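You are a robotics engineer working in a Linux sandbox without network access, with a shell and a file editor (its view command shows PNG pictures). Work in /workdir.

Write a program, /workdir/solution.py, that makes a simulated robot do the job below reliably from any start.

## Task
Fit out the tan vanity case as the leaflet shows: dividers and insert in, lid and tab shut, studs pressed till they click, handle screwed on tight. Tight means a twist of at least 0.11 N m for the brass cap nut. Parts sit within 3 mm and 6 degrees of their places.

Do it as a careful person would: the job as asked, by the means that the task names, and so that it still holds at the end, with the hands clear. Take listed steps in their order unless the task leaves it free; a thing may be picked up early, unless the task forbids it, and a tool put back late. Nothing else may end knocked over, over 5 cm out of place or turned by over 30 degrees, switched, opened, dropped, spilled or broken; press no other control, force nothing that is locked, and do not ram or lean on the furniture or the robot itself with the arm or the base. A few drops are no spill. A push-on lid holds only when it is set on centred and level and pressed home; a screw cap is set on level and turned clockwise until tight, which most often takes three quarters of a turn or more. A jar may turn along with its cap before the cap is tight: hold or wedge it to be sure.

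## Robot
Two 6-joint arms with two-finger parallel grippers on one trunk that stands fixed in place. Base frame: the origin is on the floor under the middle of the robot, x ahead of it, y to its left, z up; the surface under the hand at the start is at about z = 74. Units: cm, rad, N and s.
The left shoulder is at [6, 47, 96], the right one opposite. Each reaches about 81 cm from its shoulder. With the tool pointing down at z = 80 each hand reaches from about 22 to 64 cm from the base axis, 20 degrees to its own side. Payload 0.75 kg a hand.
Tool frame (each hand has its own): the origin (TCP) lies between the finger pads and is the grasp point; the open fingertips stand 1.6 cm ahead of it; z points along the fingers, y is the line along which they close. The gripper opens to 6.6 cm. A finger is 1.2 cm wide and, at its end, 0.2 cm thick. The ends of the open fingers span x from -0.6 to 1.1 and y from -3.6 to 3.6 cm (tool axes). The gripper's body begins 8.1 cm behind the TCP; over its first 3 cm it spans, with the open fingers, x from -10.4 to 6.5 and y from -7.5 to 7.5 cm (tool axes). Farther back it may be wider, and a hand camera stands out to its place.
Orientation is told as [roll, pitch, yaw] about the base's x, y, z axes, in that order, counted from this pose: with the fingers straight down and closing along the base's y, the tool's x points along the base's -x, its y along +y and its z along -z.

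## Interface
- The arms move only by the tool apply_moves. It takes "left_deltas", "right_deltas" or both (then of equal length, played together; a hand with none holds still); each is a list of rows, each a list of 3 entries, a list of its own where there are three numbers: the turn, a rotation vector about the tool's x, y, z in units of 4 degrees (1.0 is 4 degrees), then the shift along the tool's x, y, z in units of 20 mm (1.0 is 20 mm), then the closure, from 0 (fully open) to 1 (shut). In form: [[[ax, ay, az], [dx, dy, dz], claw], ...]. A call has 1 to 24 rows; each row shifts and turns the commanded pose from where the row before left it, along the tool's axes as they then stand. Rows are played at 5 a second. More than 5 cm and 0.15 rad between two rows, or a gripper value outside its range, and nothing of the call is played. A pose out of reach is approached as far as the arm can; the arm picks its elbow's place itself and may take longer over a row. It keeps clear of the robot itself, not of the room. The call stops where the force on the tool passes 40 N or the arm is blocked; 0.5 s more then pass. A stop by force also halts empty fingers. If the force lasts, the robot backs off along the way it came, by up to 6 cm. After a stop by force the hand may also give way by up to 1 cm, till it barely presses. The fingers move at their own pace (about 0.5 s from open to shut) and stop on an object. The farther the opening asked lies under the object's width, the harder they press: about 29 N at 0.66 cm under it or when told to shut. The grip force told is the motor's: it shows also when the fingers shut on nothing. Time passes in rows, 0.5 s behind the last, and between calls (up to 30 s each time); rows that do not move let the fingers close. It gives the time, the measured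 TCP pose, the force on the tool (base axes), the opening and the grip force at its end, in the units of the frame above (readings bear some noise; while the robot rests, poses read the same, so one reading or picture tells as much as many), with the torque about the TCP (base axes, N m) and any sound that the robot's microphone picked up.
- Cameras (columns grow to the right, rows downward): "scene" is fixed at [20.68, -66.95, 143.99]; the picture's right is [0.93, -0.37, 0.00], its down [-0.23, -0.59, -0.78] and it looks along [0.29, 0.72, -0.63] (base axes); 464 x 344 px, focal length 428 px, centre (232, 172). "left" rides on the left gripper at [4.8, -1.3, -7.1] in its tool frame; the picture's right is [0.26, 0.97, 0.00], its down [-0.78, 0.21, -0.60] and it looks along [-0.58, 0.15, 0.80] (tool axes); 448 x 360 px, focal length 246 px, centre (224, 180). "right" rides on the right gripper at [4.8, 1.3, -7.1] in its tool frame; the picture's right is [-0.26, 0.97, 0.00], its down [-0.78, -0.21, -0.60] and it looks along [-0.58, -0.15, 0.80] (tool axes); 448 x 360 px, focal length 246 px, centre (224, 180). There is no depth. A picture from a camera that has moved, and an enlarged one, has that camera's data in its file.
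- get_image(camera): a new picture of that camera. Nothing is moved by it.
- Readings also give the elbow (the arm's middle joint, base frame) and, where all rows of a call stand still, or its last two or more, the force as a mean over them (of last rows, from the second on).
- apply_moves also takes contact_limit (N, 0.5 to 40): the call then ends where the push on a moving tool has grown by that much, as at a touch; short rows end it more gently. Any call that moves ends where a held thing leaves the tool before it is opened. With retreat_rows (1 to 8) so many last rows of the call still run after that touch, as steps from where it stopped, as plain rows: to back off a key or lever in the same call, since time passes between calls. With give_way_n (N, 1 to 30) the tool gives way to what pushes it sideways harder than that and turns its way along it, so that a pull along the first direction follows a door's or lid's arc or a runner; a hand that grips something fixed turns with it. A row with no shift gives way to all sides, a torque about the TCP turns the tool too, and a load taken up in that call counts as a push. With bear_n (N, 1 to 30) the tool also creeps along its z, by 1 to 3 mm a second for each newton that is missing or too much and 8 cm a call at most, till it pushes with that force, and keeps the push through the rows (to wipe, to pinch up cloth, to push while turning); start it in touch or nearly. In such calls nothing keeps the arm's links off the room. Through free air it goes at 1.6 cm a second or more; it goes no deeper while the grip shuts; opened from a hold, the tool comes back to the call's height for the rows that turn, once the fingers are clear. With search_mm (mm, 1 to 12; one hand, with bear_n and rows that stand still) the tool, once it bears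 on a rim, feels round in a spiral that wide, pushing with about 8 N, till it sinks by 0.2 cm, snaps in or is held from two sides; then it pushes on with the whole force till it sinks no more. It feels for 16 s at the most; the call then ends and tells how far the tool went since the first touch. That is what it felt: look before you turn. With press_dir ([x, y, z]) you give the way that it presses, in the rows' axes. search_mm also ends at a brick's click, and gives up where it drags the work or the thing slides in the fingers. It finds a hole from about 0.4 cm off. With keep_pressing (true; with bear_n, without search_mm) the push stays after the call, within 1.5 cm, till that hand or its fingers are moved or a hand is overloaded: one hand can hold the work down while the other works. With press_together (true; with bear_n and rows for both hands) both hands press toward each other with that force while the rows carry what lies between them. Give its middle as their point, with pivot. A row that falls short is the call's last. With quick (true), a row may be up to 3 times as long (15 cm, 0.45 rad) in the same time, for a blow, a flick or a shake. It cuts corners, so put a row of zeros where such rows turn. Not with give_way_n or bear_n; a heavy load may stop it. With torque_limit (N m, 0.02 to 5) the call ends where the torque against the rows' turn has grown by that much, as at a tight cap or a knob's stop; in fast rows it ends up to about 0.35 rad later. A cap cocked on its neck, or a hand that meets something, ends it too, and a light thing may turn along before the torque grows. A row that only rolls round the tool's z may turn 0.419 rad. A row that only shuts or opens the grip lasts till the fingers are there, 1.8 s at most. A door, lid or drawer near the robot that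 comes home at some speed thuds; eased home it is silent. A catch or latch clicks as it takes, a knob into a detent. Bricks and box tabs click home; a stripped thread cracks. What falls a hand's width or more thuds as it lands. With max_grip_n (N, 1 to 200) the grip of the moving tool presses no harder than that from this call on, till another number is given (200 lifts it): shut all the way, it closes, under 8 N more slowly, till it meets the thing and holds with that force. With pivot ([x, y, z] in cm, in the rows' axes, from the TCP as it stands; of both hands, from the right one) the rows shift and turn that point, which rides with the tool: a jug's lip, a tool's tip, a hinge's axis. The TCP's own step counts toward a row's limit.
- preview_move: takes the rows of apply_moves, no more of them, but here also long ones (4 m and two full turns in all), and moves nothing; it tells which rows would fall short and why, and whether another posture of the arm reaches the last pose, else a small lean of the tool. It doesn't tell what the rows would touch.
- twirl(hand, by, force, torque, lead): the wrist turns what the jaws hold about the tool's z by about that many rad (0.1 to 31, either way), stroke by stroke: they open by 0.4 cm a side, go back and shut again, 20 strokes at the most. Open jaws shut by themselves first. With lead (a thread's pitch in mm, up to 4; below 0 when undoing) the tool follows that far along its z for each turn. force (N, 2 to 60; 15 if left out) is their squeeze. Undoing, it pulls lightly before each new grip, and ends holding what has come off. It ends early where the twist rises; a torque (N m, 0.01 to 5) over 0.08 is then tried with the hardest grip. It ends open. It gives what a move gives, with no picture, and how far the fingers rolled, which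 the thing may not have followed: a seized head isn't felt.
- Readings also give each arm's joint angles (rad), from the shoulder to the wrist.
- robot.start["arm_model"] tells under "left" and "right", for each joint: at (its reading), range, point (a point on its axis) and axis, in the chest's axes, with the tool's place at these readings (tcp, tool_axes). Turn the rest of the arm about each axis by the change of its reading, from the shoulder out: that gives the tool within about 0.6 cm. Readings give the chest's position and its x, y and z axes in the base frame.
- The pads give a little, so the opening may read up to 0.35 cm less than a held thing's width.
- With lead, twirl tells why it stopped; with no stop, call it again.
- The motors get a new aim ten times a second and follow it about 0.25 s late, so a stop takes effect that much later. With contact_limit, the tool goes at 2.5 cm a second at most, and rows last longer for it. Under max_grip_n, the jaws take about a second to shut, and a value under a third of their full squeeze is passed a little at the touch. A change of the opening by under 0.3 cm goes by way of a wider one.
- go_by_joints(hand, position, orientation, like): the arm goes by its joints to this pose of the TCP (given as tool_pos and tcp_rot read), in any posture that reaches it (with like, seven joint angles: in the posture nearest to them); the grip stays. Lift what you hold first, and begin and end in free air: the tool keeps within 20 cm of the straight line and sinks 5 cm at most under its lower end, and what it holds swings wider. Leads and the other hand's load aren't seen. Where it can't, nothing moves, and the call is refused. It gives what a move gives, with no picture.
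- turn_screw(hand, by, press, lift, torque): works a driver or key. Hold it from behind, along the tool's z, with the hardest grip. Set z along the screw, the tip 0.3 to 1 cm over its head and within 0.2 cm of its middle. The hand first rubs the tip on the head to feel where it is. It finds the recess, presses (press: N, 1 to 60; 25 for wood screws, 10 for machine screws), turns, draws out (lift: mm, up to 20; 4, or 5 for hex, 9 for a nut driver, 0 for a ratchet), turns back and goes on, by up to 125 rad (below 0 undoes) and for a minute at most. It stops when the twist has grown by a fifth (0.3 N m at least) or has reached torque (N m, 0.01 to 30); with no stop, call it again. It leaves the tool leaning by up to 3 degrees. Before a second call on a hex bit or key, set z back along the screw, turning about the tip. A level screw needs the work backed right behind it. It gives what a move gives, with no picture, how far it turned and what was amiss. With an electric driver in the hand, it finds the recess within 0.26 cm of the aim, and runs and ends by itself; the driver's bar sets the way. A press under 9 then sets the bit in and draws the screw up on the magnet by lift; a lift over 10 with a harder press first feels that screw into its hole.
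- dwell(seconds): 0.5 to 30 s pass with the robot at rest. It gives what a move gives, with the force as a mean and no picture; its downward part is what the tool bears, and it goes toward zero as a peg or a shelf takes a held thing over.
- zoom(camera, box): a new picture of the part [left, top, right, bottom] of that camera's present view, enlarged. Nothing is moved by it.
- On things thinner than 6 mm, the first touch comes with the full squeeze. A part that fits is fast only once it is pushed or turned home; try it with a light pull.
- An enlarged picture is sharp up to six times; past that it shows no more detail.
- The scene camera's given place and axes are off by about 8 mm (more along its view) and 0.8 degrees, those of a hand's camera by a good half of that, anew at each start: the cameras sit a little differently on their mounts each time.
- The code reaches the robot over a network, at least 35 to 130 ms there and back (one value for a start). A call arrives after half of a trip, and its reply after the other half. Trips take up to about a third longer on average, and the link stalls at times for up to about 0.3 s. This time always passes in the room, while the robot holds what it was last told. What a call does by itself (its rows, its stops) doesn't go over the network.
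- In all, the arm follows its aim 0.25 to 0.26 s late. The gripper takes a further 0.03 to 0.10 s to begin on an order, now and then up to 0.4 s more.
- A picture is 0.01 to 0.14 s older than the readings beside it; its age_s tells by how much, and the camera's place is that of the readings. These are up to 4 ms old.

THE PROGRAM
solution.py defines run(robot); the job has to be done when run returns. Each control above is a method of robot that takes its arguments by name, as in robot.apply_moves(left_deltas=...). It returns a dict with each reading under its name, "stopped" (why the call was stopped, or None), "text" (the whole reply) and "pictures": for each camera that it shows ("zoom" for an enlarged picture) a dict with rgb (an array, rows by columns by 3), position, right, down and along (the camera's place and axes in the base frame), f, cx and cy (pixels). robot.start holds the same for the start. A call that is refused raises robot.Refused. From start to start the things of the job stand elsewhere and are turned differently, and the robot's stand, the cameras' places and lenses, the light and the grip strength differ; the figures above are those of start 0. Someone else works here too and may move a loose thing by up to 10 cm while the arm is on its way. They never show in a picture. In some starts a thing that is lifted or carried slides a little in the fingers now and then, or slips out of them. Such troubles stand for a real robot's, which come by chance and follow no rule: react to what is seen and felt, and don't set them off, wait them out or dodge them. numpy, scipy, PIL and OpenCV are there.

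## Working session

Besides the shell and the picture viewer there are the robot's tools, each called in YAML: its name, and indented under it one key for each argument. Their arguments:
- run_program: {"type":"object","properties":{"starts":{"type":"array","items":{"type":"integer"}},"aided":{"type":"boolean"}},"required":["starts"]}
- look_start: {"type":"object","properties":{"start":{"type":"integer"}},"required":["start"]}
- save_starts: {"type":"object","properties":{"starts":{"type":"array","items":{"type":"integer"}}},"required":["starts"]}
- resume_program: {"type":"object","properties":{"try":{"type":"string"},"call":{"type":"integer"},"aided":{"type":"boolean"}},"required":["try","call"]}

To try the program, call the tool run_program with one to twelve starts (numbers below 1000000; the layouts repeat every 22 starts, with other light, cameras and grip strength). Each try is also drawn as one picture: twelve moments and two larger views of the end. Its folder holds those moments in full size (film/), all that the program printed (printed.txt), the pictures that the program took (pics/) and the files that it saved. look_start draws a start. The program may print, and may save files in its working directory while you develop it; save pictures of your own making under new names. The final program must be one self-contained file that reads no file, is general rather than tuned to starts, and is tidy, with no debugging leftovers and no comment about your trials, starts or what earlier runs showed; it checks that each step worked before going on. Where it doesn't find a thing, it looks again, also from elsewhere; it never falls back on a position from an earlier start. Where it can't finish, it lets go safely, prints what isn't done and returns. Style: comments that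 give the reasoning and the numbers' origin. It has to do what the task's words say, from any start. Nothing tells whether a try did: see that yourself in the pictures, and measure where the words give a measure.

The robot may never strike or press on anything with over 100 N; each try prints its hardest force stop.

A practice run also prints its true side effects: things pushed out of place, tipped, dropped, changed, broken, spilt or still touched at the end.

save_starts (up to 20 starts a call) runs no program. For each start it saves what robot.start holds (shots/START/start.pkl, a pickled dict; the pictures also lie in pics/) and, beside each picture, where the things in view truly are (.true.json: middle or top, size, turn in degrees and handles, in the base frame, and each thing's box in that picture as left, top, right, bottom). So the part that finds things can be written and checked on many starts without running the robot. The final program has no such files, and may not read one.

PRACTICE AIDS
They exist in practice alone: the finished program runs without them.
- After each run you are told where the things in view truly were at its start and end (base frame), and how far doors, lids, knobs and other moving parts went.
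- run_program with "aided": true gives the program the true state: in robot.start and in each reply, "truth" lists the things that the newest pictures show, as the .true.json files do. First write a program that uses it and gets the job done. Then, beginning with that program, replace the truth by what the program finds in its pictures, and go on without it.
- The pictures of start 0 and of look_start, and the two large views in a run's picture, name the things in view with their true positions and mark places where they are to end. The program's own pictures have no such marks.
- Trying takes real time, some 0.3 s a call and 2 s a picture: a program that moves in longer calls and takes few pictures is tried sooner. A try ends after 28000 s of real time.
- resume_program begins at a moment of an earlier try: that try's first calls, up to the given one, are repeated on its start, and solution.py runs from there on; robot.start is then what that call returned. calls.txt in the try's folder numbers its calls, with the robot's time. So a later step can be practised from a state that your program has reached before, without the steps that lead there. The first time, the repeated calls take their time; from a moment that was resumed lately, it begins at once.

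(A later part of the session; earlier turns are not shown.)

```bash
cd /workdir; cat src/00_head* src/10_arm*
```

```text
"""Fit out the vanity case: dividers, insert, lid, tab, studs, collars, handle and cap nuts.

Units are cm, rad and N. A pose is a 4 x 4 matrix in the base frame.
"""
import itertools
from functools import partial

import cv2
import numpy as np
from scipy import linalg, ndimage
from scipy.spatial import ConvexHull
from scipy.spatial.transform import Rotation

TABLE = 74.0                          # height of the work surface, as the task gives it
DOWN = np.diag([-1.0, 1.0, -1.0])     # tool axes with the fingers straight down
UP = np.array([0.0, 0.0, 1.0])
DEG = np.pi / 180


class Setback(Exception):
    """A step did not work out; it may be tried again after a fresh look."""


# ---------------------------------------------------------------- geometry

def turn(vector):
    """Rotation matrices for any stack of rotation vectors."""
    vector = np.array(vector, float)
    return Rotation.from_rotvec(vector.reshape(-1, 3)).as_matrix().reshape(vector.shape + (3,))


def turn_vector(R):
    return Rotation.from_matrix(R.reshape(-1, 3, 3)).as_rotvec().reshape(R.shape[:-1])


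def rx(angle):
    return turn(np.multiply.outer(angle, [1, 0, 0]))


def ry(angle):
    return turn(np.multiply.outer(angle, [0, 1, 0]))


def rz(angle):
    return turn(np.multiply.outer(angle, [0, 0, 1]))


def pose(R=np.eye(3), p=(0, 0, 0)):
    T = np.zeros(np.broadcast_shapes(R.shape[:-2], np.shape(p)[:-1]) + (4, 4))
    T[..., :3, :3], T[..., :3, 3], T[..., 3, 3] = R, p, 1
    return T


def shift(x=0.0, y=0.0, z=0.0):
    return pose(p=(x, y, z))


def moved(T, points):
    """Points (n x 3) carried by a pose or by each of a stack of poses."""
    return np.asarray(points, float) @ np.swapaxes(T[..., :3, :3], -1, -2) + T[..., None, :3, 3]


def twist(x):
    """The pose for six small numbers: a shift and a rotation vector."""
    return pose(turn(x[..., 3:]), x[..., :3])


def gap_between(A, B):
    """The shift and the turn, in base axes, that lead from pose A to pose B."""
    return np.concatenate([(B - A)[..., :3, 3], turn_vector(B[..., :3, :3] @ A[:3, :3].T)], -1)


def tilt_of(T):
    return np.arccos(np.clip(T[..., 2, 2], -1, 1))


def yaw_of(T):
    return np.arctan2(T[1, 0], T[0, 0])


def norm(v):
    return np.linalg.norm(v, axis=-1)


def unit(v):
    return v / np.maximum(norm(v), 1e-9)[..., None]


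inv = np.linalg.inv


# ---------------------------------------------------------------- arms

JOINTS = [0, 1, 3, 4, 5, 6]           # the third of the seven listed joints is fixed
WIDEST = 6.6
TIP = shift(0.34, 0, 1.6)             # middle of the fingertips' ends in the tool frame
# Half the play that friction leaves between a joint and its aim, found by driving each joint slowly
# to and fro. The shoulder's is per cm of reach, since its friction grows with the load.
PLAY = np.array([2.0, 0.33, 4.5, 1.0, 1.5, 1.5]) * 1e-3
STIFFNESS = np.repeat([340, 45], 3)   # N m a rad, from the force read as an aim passes a contact
DROOP = 0.19e-3                       # the middle of the shoulder's play lies this far down, per cm of reach


class Arm:
    """One arm. q are joint angles as the motors read them; poses are where the fingertips truly are."""

    def __init__(self, robot, name):
        self.robot, self.name = robot, name
        model = robot.start["arm_model"][name]
        points = np.array(model["point"])
        self.shoulder = points[1] + robot.start["chest position"]
        self.sense = np.sign(model["axis"][0][2])       # the arms mirror each other
        self.limits = np.array(model["range"])[JOINTS]
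        upper = points[3] - points[1]
        self.upper, self.fore = norm(upper), norm(points[5] - points[3])
        self.hand = norm(model["tcp"] - points[5])
        heading = rz(self.sense * model["at"][0])[:, 0]
        self.crook = np.arctan2(upper @ heading, upper[2]) - model["at"][1]
        self.offset, self.sag, self.base = np.zeros(6), np.zeros(3), np.eye(4)
        self.read(robot.start)
        self.told_mount = inv(self.chain(self.q)[2]) @ told_camera(robot.start["pictures"][name])
        self.mount, self.fingers, self.white = self.told_mount, TIP, None
        self.resync()
        self.opening, self.heard = WIDEST, ""
        self.load, self.hold = None, None               # the thing in the fingers, and its pose in their frame

    def chain(self, q):
        """Elbow, wrist and TCP pose of the ideal arm."""
        R = rz(self.sense * q[..., 0])
        elbow = self.shoulder + self.upper * (R @ ry(q[..., 1] + self.crook))[..., 2]
        R = R @ ry(q[..., 1] + q[..., 2])
        wrist = elbow + self.fore * R[..., 2]
        R = R @ rz(self.sense * q[..., 3]) @ ry(q[..., 4]) @ rz(self.sense * q[..., 5])
        return elbow, wrist, pose(R, wrist + self.hand * R[..., 2])

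    def unchain(self, T):
        """Joint angles of the ideal arm for TCP poses, elbow up; nan where they are out of reach."""
        d = T[..., :3, 3] - self.hand * T[..., :3, 2] - self.shoulder
        heading, span = np.arctan2(d[..., 1], d[..., 0]), norm(d)
        with np.errstate(invalid="ignore"):
            rise = np.arccos((span ** 2 + self.upper ** 2 - self.fore ** 2) / (2 * span * self.upper))
            fall = np.arccos((span ** 2 + self.fore ** 2 - self.upper ** 2) / (2 * span * self.fore))
        line = np.arccos(d[..., 2] / span)
        lean, slope = line - rise - self.crook, line + np.nan_to_num(fall)
        W = np.swapaxes(rz(heading) @ ry(slope), -1, -2) @ T[..., :3, :3]
        side = np.where(W[..., 0, 2] < 0, -1, 1)        # keeps the forearm's roll within a quarter turn
        roll = np.arctan2(side * W[..., 1, 2], side * W[..., 0, 2])
        spin = np.arctan2(side * W[..., 2, 1], -side * W[..., 2, 0])
        bend = side * np.arccos(np.clip(W[..., 2, 2], -1, 1))
        s = self.sense
        return np.stack([s * heading, lean, slope - lean, s * roll, bend, s * spin], -1)

    def flex(self, q):
        """True minus read joint angles: fixed offsets, and a sag that grows with each pitch joint's lever."""
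        out = np.sin(np.stack([q[..., 1] + self.crook, q[..., 1] + q[..., 2],
                               q[..., 1] + q[..., 2] + q[..., 4]], -1))
        error = self.offset + np.zeros_like(q)
        error[..., [1, 2, 4]] += self.sag * (out @ [[1, 0, 0], [0.7, 1, 0], [0.2, 0.3, 1]] - [1.3, 1, 0])
        return error

    def tcp(self, q):
        return self.base @ self.chain(q + self.flex(q))[2]

    def tip(self, q=None):
        return self.tcp(self.q if q is None else q) @ self.fingers

    def solve(self, T):
        """Read joint angles that put the fingertips at the poses T; nan where the arm can't."""
        q = self.unchain(inv(self.base) @ T @ inv(self.fingers))
        q = q - self.flex(q - self.offset)
        low, high = self.limits[:, 0] + 0.06, self.limits[:, 1] - 0.06
        low[2] = 0.5                                    # a nearly straight elbow can't be steered
        return np.where(((q > low) & (q < high)).all(-1)[..., None], q, np.nan)

    def blend(self, q, T, joint_error, angle_error):
        """The joint angles that best agree with q and with a told TCP pose, whose position is good to 0.1 mm."""
        D = inv(T) @ self.chain(q + np.vstack([np.zeros(6), 1e-4 * np.eye(6)]))[2]
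        miss = np.c_[D[:, :3, 3] / 0.01, turn_vector(D[:, :3, :3]) / angle_error]
        A = np.vstack([(miss[1:] - miss[0]).T / 1e-4, np.eye(6) / joint_error])
        return q - np.linalg.lstsq(A, np.r_[miss[0], np.zeros(6)], rcond=None)[0]

    def read(self, reply):
        """Take in a reply. Its joints scatter by about 0.6 mrad and the tool's angles by 1.2."""
        self.reply = reply
        n = self.name
        told = pose(Rotation.from_euler("xyz", reply[n + "_tcp_rot"]).as_matrix() @ DOWN, reply[n + "_tool_pos"])
        self.q = self.blend(np.array(reply[n + "_joint angles"])[JOINTS], told, 0.6e-3, 1.2e-3)
        self.gap = reply[n + "_opening"]

    def reach(self, q):
        return norm((self.chain(q)[1] - self.shoulder)[..., :2])

    def aim_for(self, q, slack):
        """The aim that holds the joints at q, each at the place slack (-1 to 1) within its play."""
        lead = slack * PLAY
        lead[1] = (lead[1] - DROOP) * self.reach(q)
        return q + lead

    def resync(self):
        """After a stop, the robot's commanded pose is the measured one."""
        self.aim, self.command, self.slack = self.q.copy(), self.chain(self.q)[2], np.zeros(6)

    def strides(self, path):
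        """Lengths of a joint path's steps at the tool, with 1 rad counted as 30 cm."""
        T = self.chain(path)[2]
        D = inv(T[:-1]) @ T[1:]
        return np.maximum(norm(D[:, :3, 3]), 30 * norm(turn_vector(D[:, :3, :3])))

    def rows(self, aims):
        """The rows that take the commanded pose on through these joint aims."""
        rows = []
        for T in self.chain(aims)[2]:
            D = inv(self.command) @ T
            spin, way = np.round(turn_vector(D[:3, :3]) / (4 * DEG), 2), np.round(D[:3, 3] / 2, 2)
            self.command = self.command @ pose(turn(spin * 4 * DEG), way * 2)
            rows.append([spin.tolist(), way.tolist(), 1 - self.opening / WIDEST])
        self.aim = aims[-1].copy()
        return rows

    def call(self, rows, **options):
        try:
            self.read(self.robot.apply_moves(**{self.name + "_deltas": rows}, **options))
        except self.robot.Refused as refusal:
            self.resync()
            raise Setback("a move was refused: %s" % refusal)
        self.heard += str(self.reply.get("heard") or "")
        if self.reply["stopped"] or "out of reach" in self.reply["text"]:
            self.resync()
        return not self.reply["stopped"]

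    def send(self, aims, **options):
        """Play joint aims, one a row. Tells whether all were played."""
        aims = np.vstack([self.aim, aims])
        splits = (self.strides(aims) / 4.1).astype(int) + 1         # a row may go 5 cm and 0.15 rad
        aims = np.vstack([np.linspace(a, b, n + 1)[1:] for a, b, n in zip(aims, aims[1:], splits)])
        return all(self.call(self.rows(part), **options) for part in np.array_split(aims, -(-len(aims) // 24)))

    def play(self, aims, **options):
        if not self.send(aims, **options):
            raise Setback("the %s arm was stopped: %s" % (self.name, self.reply["stopped"]))

    @staticmethod
    def bounded(error):
        """So much of an aim's error as friction can explain. The rest comes from a touch, and must not add up."""
        most = np.array([8, 8, 12, 15, 15, 15]) * 1e-3
        return error.clip(-most, most)

    def aims_along(self, path, pace, fine=False):
        """Aims that follow a path of joint angles at up to pace cm a row. Each joint's aim leads it by
        its play, so that the arm keeps to the path in spite of friction. A fine move also carries on
        the error that the aim has at present, and goes in even steps; others ease in and out."""
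        path = densify(np.vstack([self.q, path]))
        done = np.r_[0, np.cumsum(self.strides(path) / pace + 1e-6)]
        steps = np.ones(max(round(done[-1]), 1)) if fine else np.r_[0.5, np.ones(int(done[-1])), 0.6, 0.25]
        marks = np.cumsum(steps) / steps.sum() * done[-1]
        trim = self.bounded(self.aim - self.aim_for(self.q, self.slack)) * fine
        aims, last = [], self.q
        for q in np.stack([np.interp(marks, done, joint) for joint in path.T], -1):
            moving = abs(q - last) > 1.5e-3
            self.slack, last = np.where(moving, np.sign(q - last), self.slack), np.where(moving, q, last)
            aims.append(self.aim_for(q, self.slack) + trim)
        return np.array(aims)

    def follow(self, path, pace=3.5):
        """A move through free air. The robot never tells its commanded pose, and rows only add to it. So what
        the move misses by corrects our idea of that pose: wholly if it is more than friction explains."""
        self.play(self.aims_along(path, pace))
        miss = self.strides(np.array([self.q, path[-1]]))[0]
        self.aim = self.aim + np.clip(miss, 0.3, 1) * (self.q - path[-1])
        self.command = self.chain(self.aim)[2]
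        if miss > 0.7:
            note("missed", miss, (self.q - path[-1]) * 1e3)
            self.play(self.aims_along(path[-1:], 1.0))

    def line(self, T, start=None):
        """Joint path for a straight move of the fingertips."""
        path = self.solve(between(self.tip() if start is None else start, T))
        if np.isnan(path[-1]).any():
            raise Setback("out of the %s arm's reach" % self.name)
        return path[~np.isnan(path[:, 0])]

    def glide(self, T, pace=0.5):
        """A short, fine, straight move."""
        self.play(self.aims_along(self.line(T), pace, fine=True))

    def jacobian(self):
        """Shift and turn of the fingertips, in base axes, for a radian of each joint."""
        return gap_between(self.tip(), self.tip(self.q + 1e-4 * np.eye(6))).T / 1e-4

    def nudge(self, T, rows=1):
        """A step of a few mm toward T. The shoulder moves in jerks, so it is left stuck in the middle of its
        play. The wrist has the least play and makes up for what the heavy joints leave; that tilts the tool
        by half a degree for 2 mm."""
        weights = 1 / np.array([0.02, 0.02, 0.1, 0.02, 0.02, 0.005])
        J, miss = self.jacobian() * weights[:, None], gap_between(self.tip(), T) * weights
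        need = np.linalg.lstsq(J * [1, 0, 1, 1, 1, 1], miss, rcond=None)[0]
        need = np.linalg.lstsq(J * (abs(need) > [4e-3, 1, 2.5e-3, 0, 0, 0]), miss, rcond=None)[0].clip(-0.05, 0.05)
        slack = np.where(abs(need) > 1.5e-3, np.sign(need), self.slack * [0.6, 0, 0.6, 1, 1, 1])
        aim = self.aim_for(self.q, self.slack)
        # Joints overshoot a little as they break loose, so the last few mrad are held back.
        aim += self.bounded(self.aim - aim) + need - 0.4 * need.clip(-4e-3, 4e-3) + 0.7 * (slack - self.slack) * PLAY
        aims = np.linspace(self.aim, aim, rows + 1)[np.r_[1:rows + 1, rows]]
        # The robot passes over changes under about 2 mm. So the shoulder's aim zigzags within its play,
        # which moves nothing.
        aims[:, 1] = self.aim_for(self.q, slack)[1] - 0.008 * (np.arange(rows, -1, -1) % 2)
        self.slack = slack
        self.play(aims)

    def close_in(self, T, attempt):
        """The shoulder joins in only if it is off by more than its jerks, and less readily each time."""
        if abs(self.solve(T)[1] - self.q[1]) > 0.006 + 0.003 * attempt:
            self.glide(T, 0.3)
        else:
            self.nudge(T)

    def settle(self, T, within=0.05, tries=8):
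        for attempt in range(tries):
            if norm(gap_between(self.tip(), T) * [1, 1, 0.5, 0, 0, 4]) < within * (1 + attempt / 8):
                break
            self.close_in(T, attempt)
        note("settle", attempt, gap_between(T, self.tip()) * [10, 10, 10, 57, 57, 57])

    def dip(self, T, depth):
        """From a few mm above the pose T, sink through it and on by depth. Only the shoulder turns, so the
        fingertips keep to one arc however it jerks; the wrist first sets them on the arc that meets T."""
        for attempt in range(7):
            swing = self.jacobian()[:, 1]
            height = np.clip(self.tip()[2, 3] - T[2, 3], 0.2, 0.7)
            start = shift(*swing[:3] / swing[2] * height) @ T
            if norm(gap_between(self.tip(), start) * [1, 1, 0.3, 0, 0, 3]) < 0.03 + 0.005 * attempt:
                break
            self.close_in(start, attempt + 1)
        note("dip", attempt, height, gap_between(start, self.tip()) * [10, 10, 10, 57, 57, 57])
        aim, self.slack[1] = self.aim.copy(), 1
        aim[1] = self.aim_for(self.q, self.slack)[1] - (height + depth) / swing[2]
        self.play(np.linspace(self.aim, aim, 6)[1:])

    def press(self, force, rows=4):
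        """Bear straight down on what the fingertips, or what they hold, already touch."""
        yielding = -force * self.jacobian()[2] / 100 / STIFFNESS
        self.slack = np.sign(yielding) * (abs(yielding) > 2e-3)
        self.play(np.linspace(self.aim, self.aim_for(self.q, self.slack) + yielding, rows + 1)[1:])

    def spin(self, angle, step, **options):
        """Turn the last joint alone, by step rad a row. Tells whether it went all the way."""
        count = min(int(abs(angle) / step) + 1, 24)
        units = round(angle / count / (4 * DEG), 2)
        rows = [[[0, 0, float(self.sense * units)], [0, 0, 0], 1 - self.opening / WIDEST]] * count
        self.aim[5] += count * units * 4 * DEG
        self.command = self.command @ pose(rz(self.sense * count * units * 4 * DEG))
        return self.call(rows, **options)

    def grip(self, opening, **options):
        self.opening = opening
        self.play(self.aim, **options)
        return self.gap


def densify(path, step=0.02):
    """The same joint path with no gap over step rad."""
    parts = [np.linspace(a, b, int(abs(b - a).max() / step) + 2)[1:] for a, b in zip(path, path[1:])]
    return np.vstack([path[:1]] + parts)


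def between(A, B, step=0.7):
    """Poses along the straight way from A to B."""
    spin, way = turn_vector(B[:3, :3] @ A[:3, :3].T), (B - A)[:3, 3]
    share = np.linspace(0, 1, int(max(norm(way), 12 * norm(spin)) / step) + 2)[:, None]
    return pose(turn(share * spin) @ A[:3, :3], A[:3, 3] + share * way)


def told_camera(picture):
    u, _, v = np.linalg.svd(np.c_[picture["right"], picture["down"], picture["along"]])
    return pose(u @ v, picture["position"])
```

```bash
cd /workdir; cat src/20_view* src/30_calib* src/40_shapes* src/45_kit*
```

```text
# ---------------------------------------------------------------- pictures

class View:
    """A picture from a hand's camera, with the arm's state as it was taken."""

    def __init__(self, arm, picture):
        self.arm, self.gap, self.rgb, self.f = arm, arm.gap, picture["rgb"], picture["f"]
        self.centre = np.array([picture["cx"], picture["cy"]]) - 0.5      # pixel 0 has its middle at 0
        self.size = np.array(self.rgb.shape[1::-1])
        # A picture tells the camera's axes to four decimals, finer than any other reading.
        self.q = arm.q = arm.blend(arm.q, told_camera(picture) @ inv(arm.told_mount), 5e-3, 0.2e-3)
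        self.camera = arm.tcp(self.q) @ arm.mount

    def local(self, points):
        return (points - self.camera[:3, 3]) @ self.camera[:3, :3]

    def project(self, points):
        p = self.local(points)
        return p[..., :2] / np.maximum(p[..., 2:], 0.1) * self.f + self.centre

    def rays(self, pixels):
        slopes = (pixels - self.centre) / self.f
        return unit(np.concatenate([slopes, np.ones_like(slopes[..., :1])], -1) @ self.camera[:3, :3].T)

    def holds(self, pixels, border=3):
        return ((pixels > border) & (pixels < self.size - 1 - border)).all(-1)


def snap(arm, place=None, width=None):
    """A view from a hand; if asked, enlarged so as to show width cm round a place."""
    if place is not None:
        lens = arm.robot.start["pictures"][arm.name]
        size = np.array(lens["rgb"].shape[1::-1])
        x, y, depth = moved(inv(arm.tcp(arm.q) @ arm.mount), [place])[0]
        span = size * max(lens["f"] * width / max(depth, 1) / size[0], 0.2)
        if span[0] < 0.9 * size[0]:
            corner = np.clip(lens["f"] * np.array([x, y]) / depth + (size - span) / 2, 0, size - span)
            box = np.r_[corner, corner + span].round().astype(int).tolist()
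            return View(arm, arm.robot.zoom(camera=arm.name, box=box)["pictures"]["zoom"])
    return View(arm, arm.robot.get_image(camera=arm.name)["pictures"][arm.name])


def table_colour(views):
    """The colour of the lit table in one camera's views: the commonest tint where the table must be."""
    pixels = np.mgrid[0:views[0].size[0]:5, 0:views[0].size[1] // 3:5].reshape(2, -1).T      # clear of the fingers
    colours = []
    for view in views:
        rays, eye = view.rays(pixels), view.camera[:3, 3]
        ground = eye + rays * (TABLE - eye[2]) / rays[:, 2:]
        u, v = pixels[(abs(ground[:, 0] - 42) < 16) & (abs(ground[:, 1]) < 42)].T
        colours.append(cv2.blur(view.rgb, (3, 3))[v, u] + 1.0)
    colours = np.vstack(colours)
    tint = np.diff(np.log(colours))
    trials = tint[norm(tint) < 0.45][::50]
    commonest = max(trials, key=lambda trial: (norm(tint[::5] - trial) < 0.05).sum())
    return np.percentile(colours[norm(tint - commonest) < 0.05], 60, axis=0).astype(np.float32)


# ---------------------------------------------------------------- calibration

def feature_tracks(views):
    """Spots of the room that three or more views show: a list of (view, pixel) sightings for each."""
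    sift = cv2.SIFT_create(nfeatures=700, contrastThreshold=0.02, enable_precise_upscale=True)
    pixels, looks = [], []
    for view in views:
        # What is dark in nearly all pictures of a camera are its own fingers.
        own = [other.rgb.max(2) < 0.6 * other.arm.white.max() for other in views if other.arm is view.arm]
        free = ~ndimage.binary_dilation(np.mean(own, 0) > 0.85, iterations=6)
        spots, look = sift.detectAndCompute(cv2.cvtColor(view.rgb, cv2.COLOR_RGB2GRAY), free.astype(np.uint8))
        pixels.append(np.reshape([spot.pt for spot in spots], (-1, 2)))
        looks.append(np.sqrt(look / look.sum(1, keepdims=True)) if len(spots) > 12 else None)
    parent = {}

    def root(sighting):
        while parent.setdefault(sighting, sighting) != sighting:
            sighting = parent[sighting]
        return sighting

    for i, j in itertools.combinations([k for k, look in enumerate(looks) if look is not None], 2):
        a, b = views[i], views[j]
        unlike = 1 - looks[i] @ looks[j].T
        best, two = unlike.argmin(1), np.partition(unlike, 1, axis=1)
        m = np.flatnonzero((two[:, 0] < 0.64 * two[:, 1]) & (unlike.argmin(0)[best] == np.arange(len(best))))
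        # The two rays must nearly meet: within the 6 or 7 degrees that a camera may be off.
        skew = np.cross(a.rays(pixels[i][m]), b.rays(pixels[j][best[m]])) @ unit((b.camera - a.camera)[:3, 3])
        m = m[abs(skew) < 0.15]
        if len(m) < 12:
            continue
        _, agree = cv2.findEssentialMat((pixels[i][m] - a.centre) / a.f, (pixels[j][best[m]] - b.centre) / b.f,
                                        np.eye(3), cv2.RANSAC, 0.99, 1 / a.f, 150)
        if agree is not None and agree.sum() > 10:
            for k in m[agree[:, 0] > 0]:
                parent[root((i, k))] = root((j, best[k]))
    tracks = {}
    for i, k in list(parent):
        tracks.setdefault(root((i, k)), []).append((i, pixels[i][k]))
    return [track for track in tracks.values() if len({i for i, _ in track}) == len(track) > 2]


def sums(index, values, count):
    total = np.zeros((count,) + values.shape[1:])
    np.add.at(total, index, values)
    return total


def calibrate(arms, views):
    """Bundle adjustment: find each arm's joint offsets, sag, footing and camera mount such that the rays to
    each tracked spot meet. Sets them, corrects the views, and returns the spots that are well fixed."""
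    tracks = feature_tracks(views)
    if len(tracks) < 60:
        raise Setback("the pictures have too little in common to calibrate the arms")
    seen_in = np.array([i for track in tracks for i, _ in track])
    spot = np.array([k for k, track in enumerate(tracks) for _ in track])
    slopes = np.array([(pixel - views[i].centre) / views[i].f for track in tracks for i, pixel in track])
    # How far off each number may be: joints by degrees and the camera by 5 mm and half a degree, as the
    # task says; the footing and the sag take up what is left. Each single view may be off a little too.
    spread = np.r_[[0.05] * 6, [0.3] * 3, [0.008] * 3, [0.3] * 3, [0.003] * 3, [0.01] * 3]
    spread = np.r_[np.tile(spread, len(arms)), np.tile([0.03] * 3 + [1e-3] * 3, len(views))]
    own = [[i for i, view in enumerate(views) if view.arm is arm] for arm in arms]
    joints = np.array([view.q for view in views])

    def cameras(x):
        C = twist(x[21 * len(arms):].reshape(-1, 6))
        for arm, index, y in zip(arms, own, x[:21 * len(arms)].reshape(-1, 21)):
            arm.offset, arm.mount, arm.sag = y[:6], arm.told_mount @ twist(y[6:12]), y[18:]
            arm.base = shift(*arm.shoulder) @ twist(y[12:18]) @ shift(*-arm.shoulder)
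            C[index] = arm.tcp(joints[index]) @ arm.mount @ C[index]
        return C

    x, f = np.zeros(len(spread)), views[0].f
    C = cameras(x)[seen_in]
    rays = unit(np.einsum("nij,nj->ni", C[:, :3, :3], np.c_[slopes, np.ones(len(spot))]))
    across = np.eye(3) - rays[:, :, None] * rays[:, None]
    X = np.linalg.solve(sums(spot, across, len(tracks)) + 1e-9 * np.eye(3),
                        sums(spot, across @ C[:, :3, 3:], len(tracks)))[..., 0]
    for slack in (20, 20, 10, 5, 3, 2, 1, 1, 0.7, 0.7, 0.7):              # pixels that a sighting may be off
        D = inv(cameras(x)) @ np.array([cameras(x + step) for step in 1e-5 * np.eye(len(x))[:21 * len(arms)]])
        G = np.concatenate([D[..., :3, 3], turn_vector(D[..., :3, :3])], -1).reshape(len(D), -1).T / 1e-5
        G = np.c_[G, np.eye(len(G))]                                      # the views' motion for each number
        C = cameras(x)[seen_in]
        Y = np.einsum("nji,nj->ni", C[:, :3, :3], X[spot] - C[:, :3, 3])
        ahead, depth = Y[:, 2] > 5, np.maximum(Y[:, 2:], 5)
        miss = f * (Y[:, :2] / depth - slopes)
        weight = np.sqrt(ahead / (1 + (norm(miss) / slack) ** 2))[:, None, None] / max(slack / 2, 0.4)
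        lens = weight * f / depth[..., None] * (np.eye(3)[:2] - (Y[:, :2] / depth)[..., None] * UP)
        by_spot = lens @ np.swapaxes(C[:, :3, :3], 1, 2)
        by_view = np.concatenate([-lens, np.cross(lens, Y[:, None])], 2)
        spot_t, view_t, error = np.swapaxes(by_spot, 1, 2), np.swapaxes(by_view, 1, 2), weight * miss[..., None]
        # The spots are eliminated from the normal equations (Schur's complement).
        loose = inv(sums(spot, spot_t @ by_spot, len(X)) + 1e-3 * np.eye(3))
        W = np.zeros((len(X), len(views), 6, 3))
        W[spot, seen_in] = view_t @ by_spot
        W = W.reshape(len(X), -1, 3)
        pull = sums(spot, spot_t @ error, len(X))
        S = linalg.block_diag(*sums(seen_in, view_t @ by_view, len(views))) - np.tensordot(W @ loose, W, [(0, 2)] * 2)
        g = sums(seen_in, view_t @ error, len(views)).ravel() - (W @ loose @ pull).sum(0)[:, 0]
        step = -np.linalg.solve(G.T @ S @ G + np.diag(spread ** -2), G.T @ g + x / spread ** 2)
        X, x = X - (loose @ (pull + (G @ step @ W)[..., None]))[..., 0], x + step
    for view, camera in zip(views, cameras(x)):
        view.camera = camera
    note("calibration", len(X), np.median(norm(miss)), x[:42].reshape(2, 21) * 1e3, x[42:].reshape(-1, 6).std(0) * 1e3, np.bincount(seen_in))
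    if np.median(norm(miss)) > 1:
        raise Setback("the pictures don't agree on a calibration")
    return X[(sums(spot, 1.0 * (norm(miss) < 1), len(X)) > 2) & (np.trace(loose, axis1=1, axis2=2) < 0.5 ** 2)]


# ---------------------------------------------------------------- shapes

TAN, CREAM, WINE, BRASS, WOOD, DARK, GREY = range(7)      # materials, which pictures tell apart by colour
NOTHING, CREASE, SEAM = -1, -2, -3                        # no material, and two kinds of line on a surface


class Piece:
    """A convex solid of one material."""

    def __init__(self, corners, material):
        hull = ConvexHull(corners)
        self.corners, self.material = hull.points[hull.vertices], material
        self.planes = np.unique(hull.equations.round(5), axis=0)
        self.middle = (self.corners.min(0) + self.corners.max(0)) / 2
        self.radius = norm(self.corners - self.middle).max()
        edges = []                    # points on the edges, each with the edge's direction and both faces' normals
        for (face, corner), other in np.ndenumerate(hull.neighbors):
            normals = hull.equations[[face, other], :3]
            if face < other and normals[0] @ normals[1] < 0.9999:
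                a, b = hull.points[np.delete(hull.simplices[face], corner)]
                edges += [[p, unit(b - a), *normals] for p in dots(a, b)]
        self.edges = np.array(edges)

    def distance(self, points):
        """Negative inside; a little short of the truth off the edges."""
        return (self.planes[:, :3] @ points.T + self.planes[:, 3:]).max(0)

    def hit(self, origin, rays):
        """How far each ray goes till it enters the piece."""
        slope = rays @ self.planes[:, :3].T + 1e-12
        way = -(self.planes[:, :3] @ origin + self.planes[:, 3]) / slope
        enter, leave = np.where(slope < 0, way, 0).max(1), np.where(slope > 0, way, np.inf).min(1)
        return np.where(enter < leave, enter, np.inf)


class Shape:
    """A rigid body of convex pieces, with lines (kind, points) that show on its surface. Its core is
    the part of it by whose colours it is searched for."""

    def __init__(self, pieces, lines=(), core=None):
        self.pieces, self.lines, self.core = pieces, list(lines), core or self
        self.corners = np.vstack([piece.corners for piece in pieces])
        self.middle = (self.corners.min(0) + self.corners.max(0)) / 2
        self.radius = norm(self.corners - self.middle).max()
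        edges = [edge for piece in pieces for edge in piece.edges]
        kinds = [piece.material for piece in pieces for _ in piece.edges]
        for kind, line in lines:
            edges += [[p, unit(b - a), UP, UP] for a, b in zip(line, line[1:]) for p in dots(a, b, 0.3)]
            kinds += [kind] * (len(edges) - len(kinds))
        bare = self.distance(np.array(edges)[:, 0]) > -0.02
        self.edges, self.kinds = np.array(edges)[bare], np.array(kinds)[bare]
        self.skin = thinned(self.edges[:, 0], int(12 + 7 * self.radius))      # stands for it in tests of clearance

    def distance(self, points):
        return np.min([piece.distance(points) for piece in self.pieces], 0)

    def layer(self, inner, outer, count):
        """Evenly spread points whose distance from the shape is between inner and outer."""
        low, high = self.corners.min(0) - outer, self.corners.max(0) + outer
        points = np.random.default_rng(0).uniform(low, high, (20000, 3))
        distance = self.distance(points)
        return thinned(points[(distance > inner) & (distance < outer)][:2000], count)

    def plus(self, other, T=np.eye(4)):
        """This shape joined with another that stands at T."""
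        return Shape(self.pieces + [Piece(moved(T, piece.corners), piece.material) for piece in other.pieces],
                     self.lines + [(kind, moved(T, line)) for kind, line in other.lines])


class Thing:
    """A shape at a pose. quality tells how well pictures last bore that out, from 0 to 1."""

    def __init__(self, shape, T):
        self.shape, self.T, self.quality = shape, T, 0.0

    @property
    def middle(self):
        return moved(self.T, [self.shape.middle])[0]

    def distance(self, points, far=3.0):
        """Distance from each point, but far at the most."""
        out, local = np.full(points.shape[:-1], far), moved(inv(self.T), points)
        near = (abs(local - self.shape.middle) < np.ptp(self.shape.corners, axis=0) / 2 + far).all(-1)
        if near.any():
            out[near] = np.minimum(self.shape.distance(local[near]), far)
        return out


def cast(origin, rays, things):
    """Distance and material of what each ray meets first, and its number among the things."""
    depth, found = np.full(len(rays), np.inf), np.full((len(rays), 2), NOTHING)
    for number, thing in enumerate(things):
        start, ways = moved(inv(thing.T), [origin])[0], rays @ thing.T[:3, :3]
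        for piece in thing.shape.pieces:
            to = piece.middle - start
            near = np.flatnonzero((ways @ to) ** 2 > to @ to - piece.radius ** 2)
            if len(near):
                hit = piece.hit(start, ways[near])
                first = hit < depth[near]
                depth[near[first]], found[near[first]] = hit[first], (piece.material, number)
    return depth, found[:, 0], found[:, 1]


def thinned(points, count):
    """So many of the points, each the farthest from those before it."""
    chosen, gaps = [], norm(points - points.mean(0)) + 1e3
    for _ in range(min(count, len(points))):
        chosen.append(gaps.argmax())
        gaps = np.minimum(gaps, norm(points - points[chosen[-1]]))
    return points[chosen]


def dots(a, b, spacing=0.5):
    count = int(norm(b - a) / spacing) + 1
    return a + np.outer(np.arange(0.5, count), b - a) / count


def block(x, y, z, material, bevel=0.0):
    """A box between the given bounds, with its edges cut back by bevel."""
    bounds = np.sort([x, y, z])
    signs = np.array(list(itertools.product((-1, 1), repeat=3)))
    halves = np.diff(bounds)[:, 0] / 2 - bevel * (1 - np.eye(3))
    return Piece((bounds.mean(1) + signs[:, None] * halves).reshape(-1, 3), material)


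def ring(radius, z, x=0.0, y=0.0, sides=24):
    angle = np.linspace(0, 2 * np.pi, sides + 1)
    return np.c_[x + radius * np.cos(angle), y + radius * np.sin(angle), np.full(sides + 1, z)]


def turned(profile, material, x=0.0, y=0.0, sides=24):
    """A solid of revolution through the (radius, z) points of a profile."""
    return Piece(np.vstack([ring(radius, z, x, y, sides)[1:] for radius, z in profile]), material)


def dome(radius, foot, top):
    return [(radius * np.cos(a * DEG), foot + (top - foot) * np.sin(a * DEG)) for a in (0, 25, 50, 70, 88)]


def frame(x, y, z):
    return np.array([[x, y, z], [-x, y, z], [-x, -y, z], [x, -y, z], [x, y, z]], float)


def tray(x, y, z, wall, floor, material, bevel=0.0):
    """The five pieces of an open box with half sizes x and y."""
    return [block((-x, x), (-y, y), (z[0], z[0] + floor), material, bevel)] + [
        piece for s in (-1, 1) for piece in (block((s * x, s * (x - wall)), (-y, y), z, material, bevel),
                                             block((-x, x), (s * y, s * (y - wall)), z, material, bevel))]


# The kit, as measured in enlarged pictures. Each part's origin is the middle of its underside, and x runs
# along it. The case's hinge is on its +y side.
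RIM, LID_TOP, POST_TOP = 7.8, 9.2, 11.2
HOLES = [(x, y) for x in (-7.5, 7.5) for y in (-4.1, 4.1)]
POSTS = [(-6.0, 0.0), (6.0, 0.0)]
HINGE, TAB_HINGE = shift(0, 5.625, RIM), shift(0, -5.74, 8.81)
LID_OPEN, TAB_OPEN = 101.7 * DEG, 85 * DEG
BODY = Shape(tray(8.95, 5.47, (0, 7.9), 0.5, 0.5, TAN, 0.24) + [block((-8.26, 8.26), (-4.75, 4.75), (0.5, 0.53), CREAM)]
             + [block((-8.31, 8.31), (s * 4.94, s * 4.97), (0.84, 7.57), CREAM) for s in (-1, 1)]
             + [block((s * 8.42, s * 8.45), (-4.85, 4.85), (0.84, 7.57), CREAM) for s in (-1, 1)])
BARE_LID = Shape([block((-8.97, 8.97), (-5.52, 5.52), (RIM, LID_TOP), TAN, 0.1),
                  block((-6.8, 6.8), (-3.55, 3.55), (RIM - 0.03, RIM), CREAM)], [(SEAM, frame(8.5, 5.0, LID_TOP))])
POST = Shape([turned([(0.3, LID_TOP), (0.3, POST_TOP - 0.15), (0.2, POST_TOP)], BRASS, sides=16)])
LID = BARE_LID.plus(POST, shift(*POSTS[0])).plus(POST, shift(*POSTS[1]))
TAB = Shape([Piece([(x, y, z) for y in (-5.9, -5.58) for x, z in
                    [(-1.46, 8.85), (1.46, 8.85), *ring(1.46, 0, 0, 6.06, 12)[6:, :2]]], WINE)])
LONG = Shape([block((s * 0.26, s * 8.4), (-0.2, 0.2), (0, 4.4), WINE) for s in (-1, 1)]
             + [block((-0.3, 0.3), (-0.2, 0.2), (0, 2.15), WINE)])
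SHORT = Shape([block((s * 0.26, s * 4.9), (-0.2, 0.2), (0, 4.4), WINE) for s in (-1, 1)]
              + [block((-0.3, 0.3), (-0.2, 0.2), (2.25, 4.4), WINE)])
INSERT = Shape(tray(8.3, 4.8, (0, 2.2), 0.4, 0.4, CREAM, 0.15)
               + [block((-0.66, 0.66), (-4.45, 4.45), (0.3, 2.6), WINE, 0.15)])
ARCH = [(-5.0, 0.22), (-4.3, 0.22), (-2.57, 2.65), (2.57, 2.65), (4.3, 0.22), (5.0, 0.22)]   # the strap's core
STRAP = [(y * s, z * t) for y, z in ((0.76, 0.06), (0.4, 0.22)) for s in (-1, 1) for t in (-1, 1)]
HANDLE = Shape([turned([(1.29, 0), (1.29, 0.38)], WINE, *at) for at in POSTS]
               + [Piece([(x, y, z + up) for x, z in ends for y, up in STRAP], WINE) for ends in zip(ARCH, ARCH[1:])],
               [(CREASE, ring(0.375, 0.38, *at, sides=8)) for at in POSTS])
COLLAR = Shape([turned([(1.4, 0), (1.4, 0.7)], BRASS, sides=32)],
               [(CREASE, ring(radius, z)) for radius in (0.37, 1.4) for z in (0, 0.7)])
NUT = Shape([turned([(0.88, 0)] + dome(0.88, 1.3, 2.0), BRASS)], [(CREASE, ring(0.88, z)) for z in (0, 1.3)])
STUD = Shape([turned([(0.69, 0.6)] + dome(0.69, 1.36, 1.68), BRASS),
              turned([(0.15, 0), (0.2, 0.1), (0.2, 0.6)], BRASS, sides=12)],
             [(CREASE, ring(0.69, z)) for z in (0.6, 1.36)])
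NAMES = {LONG: "long divider", SHORT: "short divider", INSERT: "insert", STUD: "stud", COLLAR: "collar",
         HANDLE: "handle", NUT: "cap nut"}
# A divider with its seat in the stand, which hides all but its upper 3 cm.
SEAT = Shape([block((-5, 5), (-1.4, 1.4), (-0.6, 0), WOOD)]
             + [block((-3.5, 3.5), (s * 0.25, s * 0.75), (0, 1.4), WOOD) for s in (-1, 1)])
STOOD = {divider: Shape(divider.pieces + SEAT.pieces, core=Shape([block((-end, end), (-0.2, 0.2), (1.4, 4.4), WINE)]))
         for divider, end in ((LONG, 8.4), (SHORT, 4.9))}
# A finger's end in the fingertips' frame, on the +y side and shut.
FINGER = [(x, y, z) for xs, ys, z in (((-0.52, 0.52), (0, 0.13), 0), ((-2.8, 2.3), (0.65, 3.0), -6.6),
                                      ((-2.8, 2.3), (0.65, 3.4), -9)) for x in xs for y in ys]
FINGERS = [Shape([Piece(np.multiply(FINGER, [1, s, 1]), DARK)]) for s in (1, -1)]


def hinged(hinge, angle):
    return hinge @ pose(rx(-angle)) @ inv(hinge)


def case_shape(lid, tab):
    return BODY.plus(LID.plus(TAB, hinged(TAB_HINGE, tab)), hinged(HINGE, lid))


OPEN, AJAR, SHUT = case_shape(LID_OPEN, TAB_OPEN), case_shape(0, TAB_OPEN), case_shape(0, 0)
TABLESS = BODY.plus(LID)
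BULK = Shape([block((-9, 9), (-5.5, 5.5), (0, LID_TOP), TAN)])        # plain stand-ins for quick tests of clearance
OPEN_BULK = Shape([block((-9, 9), (-5.5, 5.5), (0, RIM), TAN)]).plus(
    LID.plus(TAB, hinged(TAB_HINGE, TAB_OPEN)), hinged(HINGE, LID_OPEN))
CASE_FLOOR = np.mgrid[-9:9.1:1.5, -5.5:5.6:1.375, 0:1].reshape(3, -1).T
NAMES[OPEN] = "case"


def fingers_at(T, gap):
    return [Thing(finger, T @ shift(y=s * gap / 2)) for finger, s in zip(FINGERS, (1, -1))]


def fingers_in(view):
    """The two fingers of the hand whose camera took a view."""
    return fingers_at(view.camera @ inv(view.arm.mount) @ view.arm.fingers, view.gap)
```

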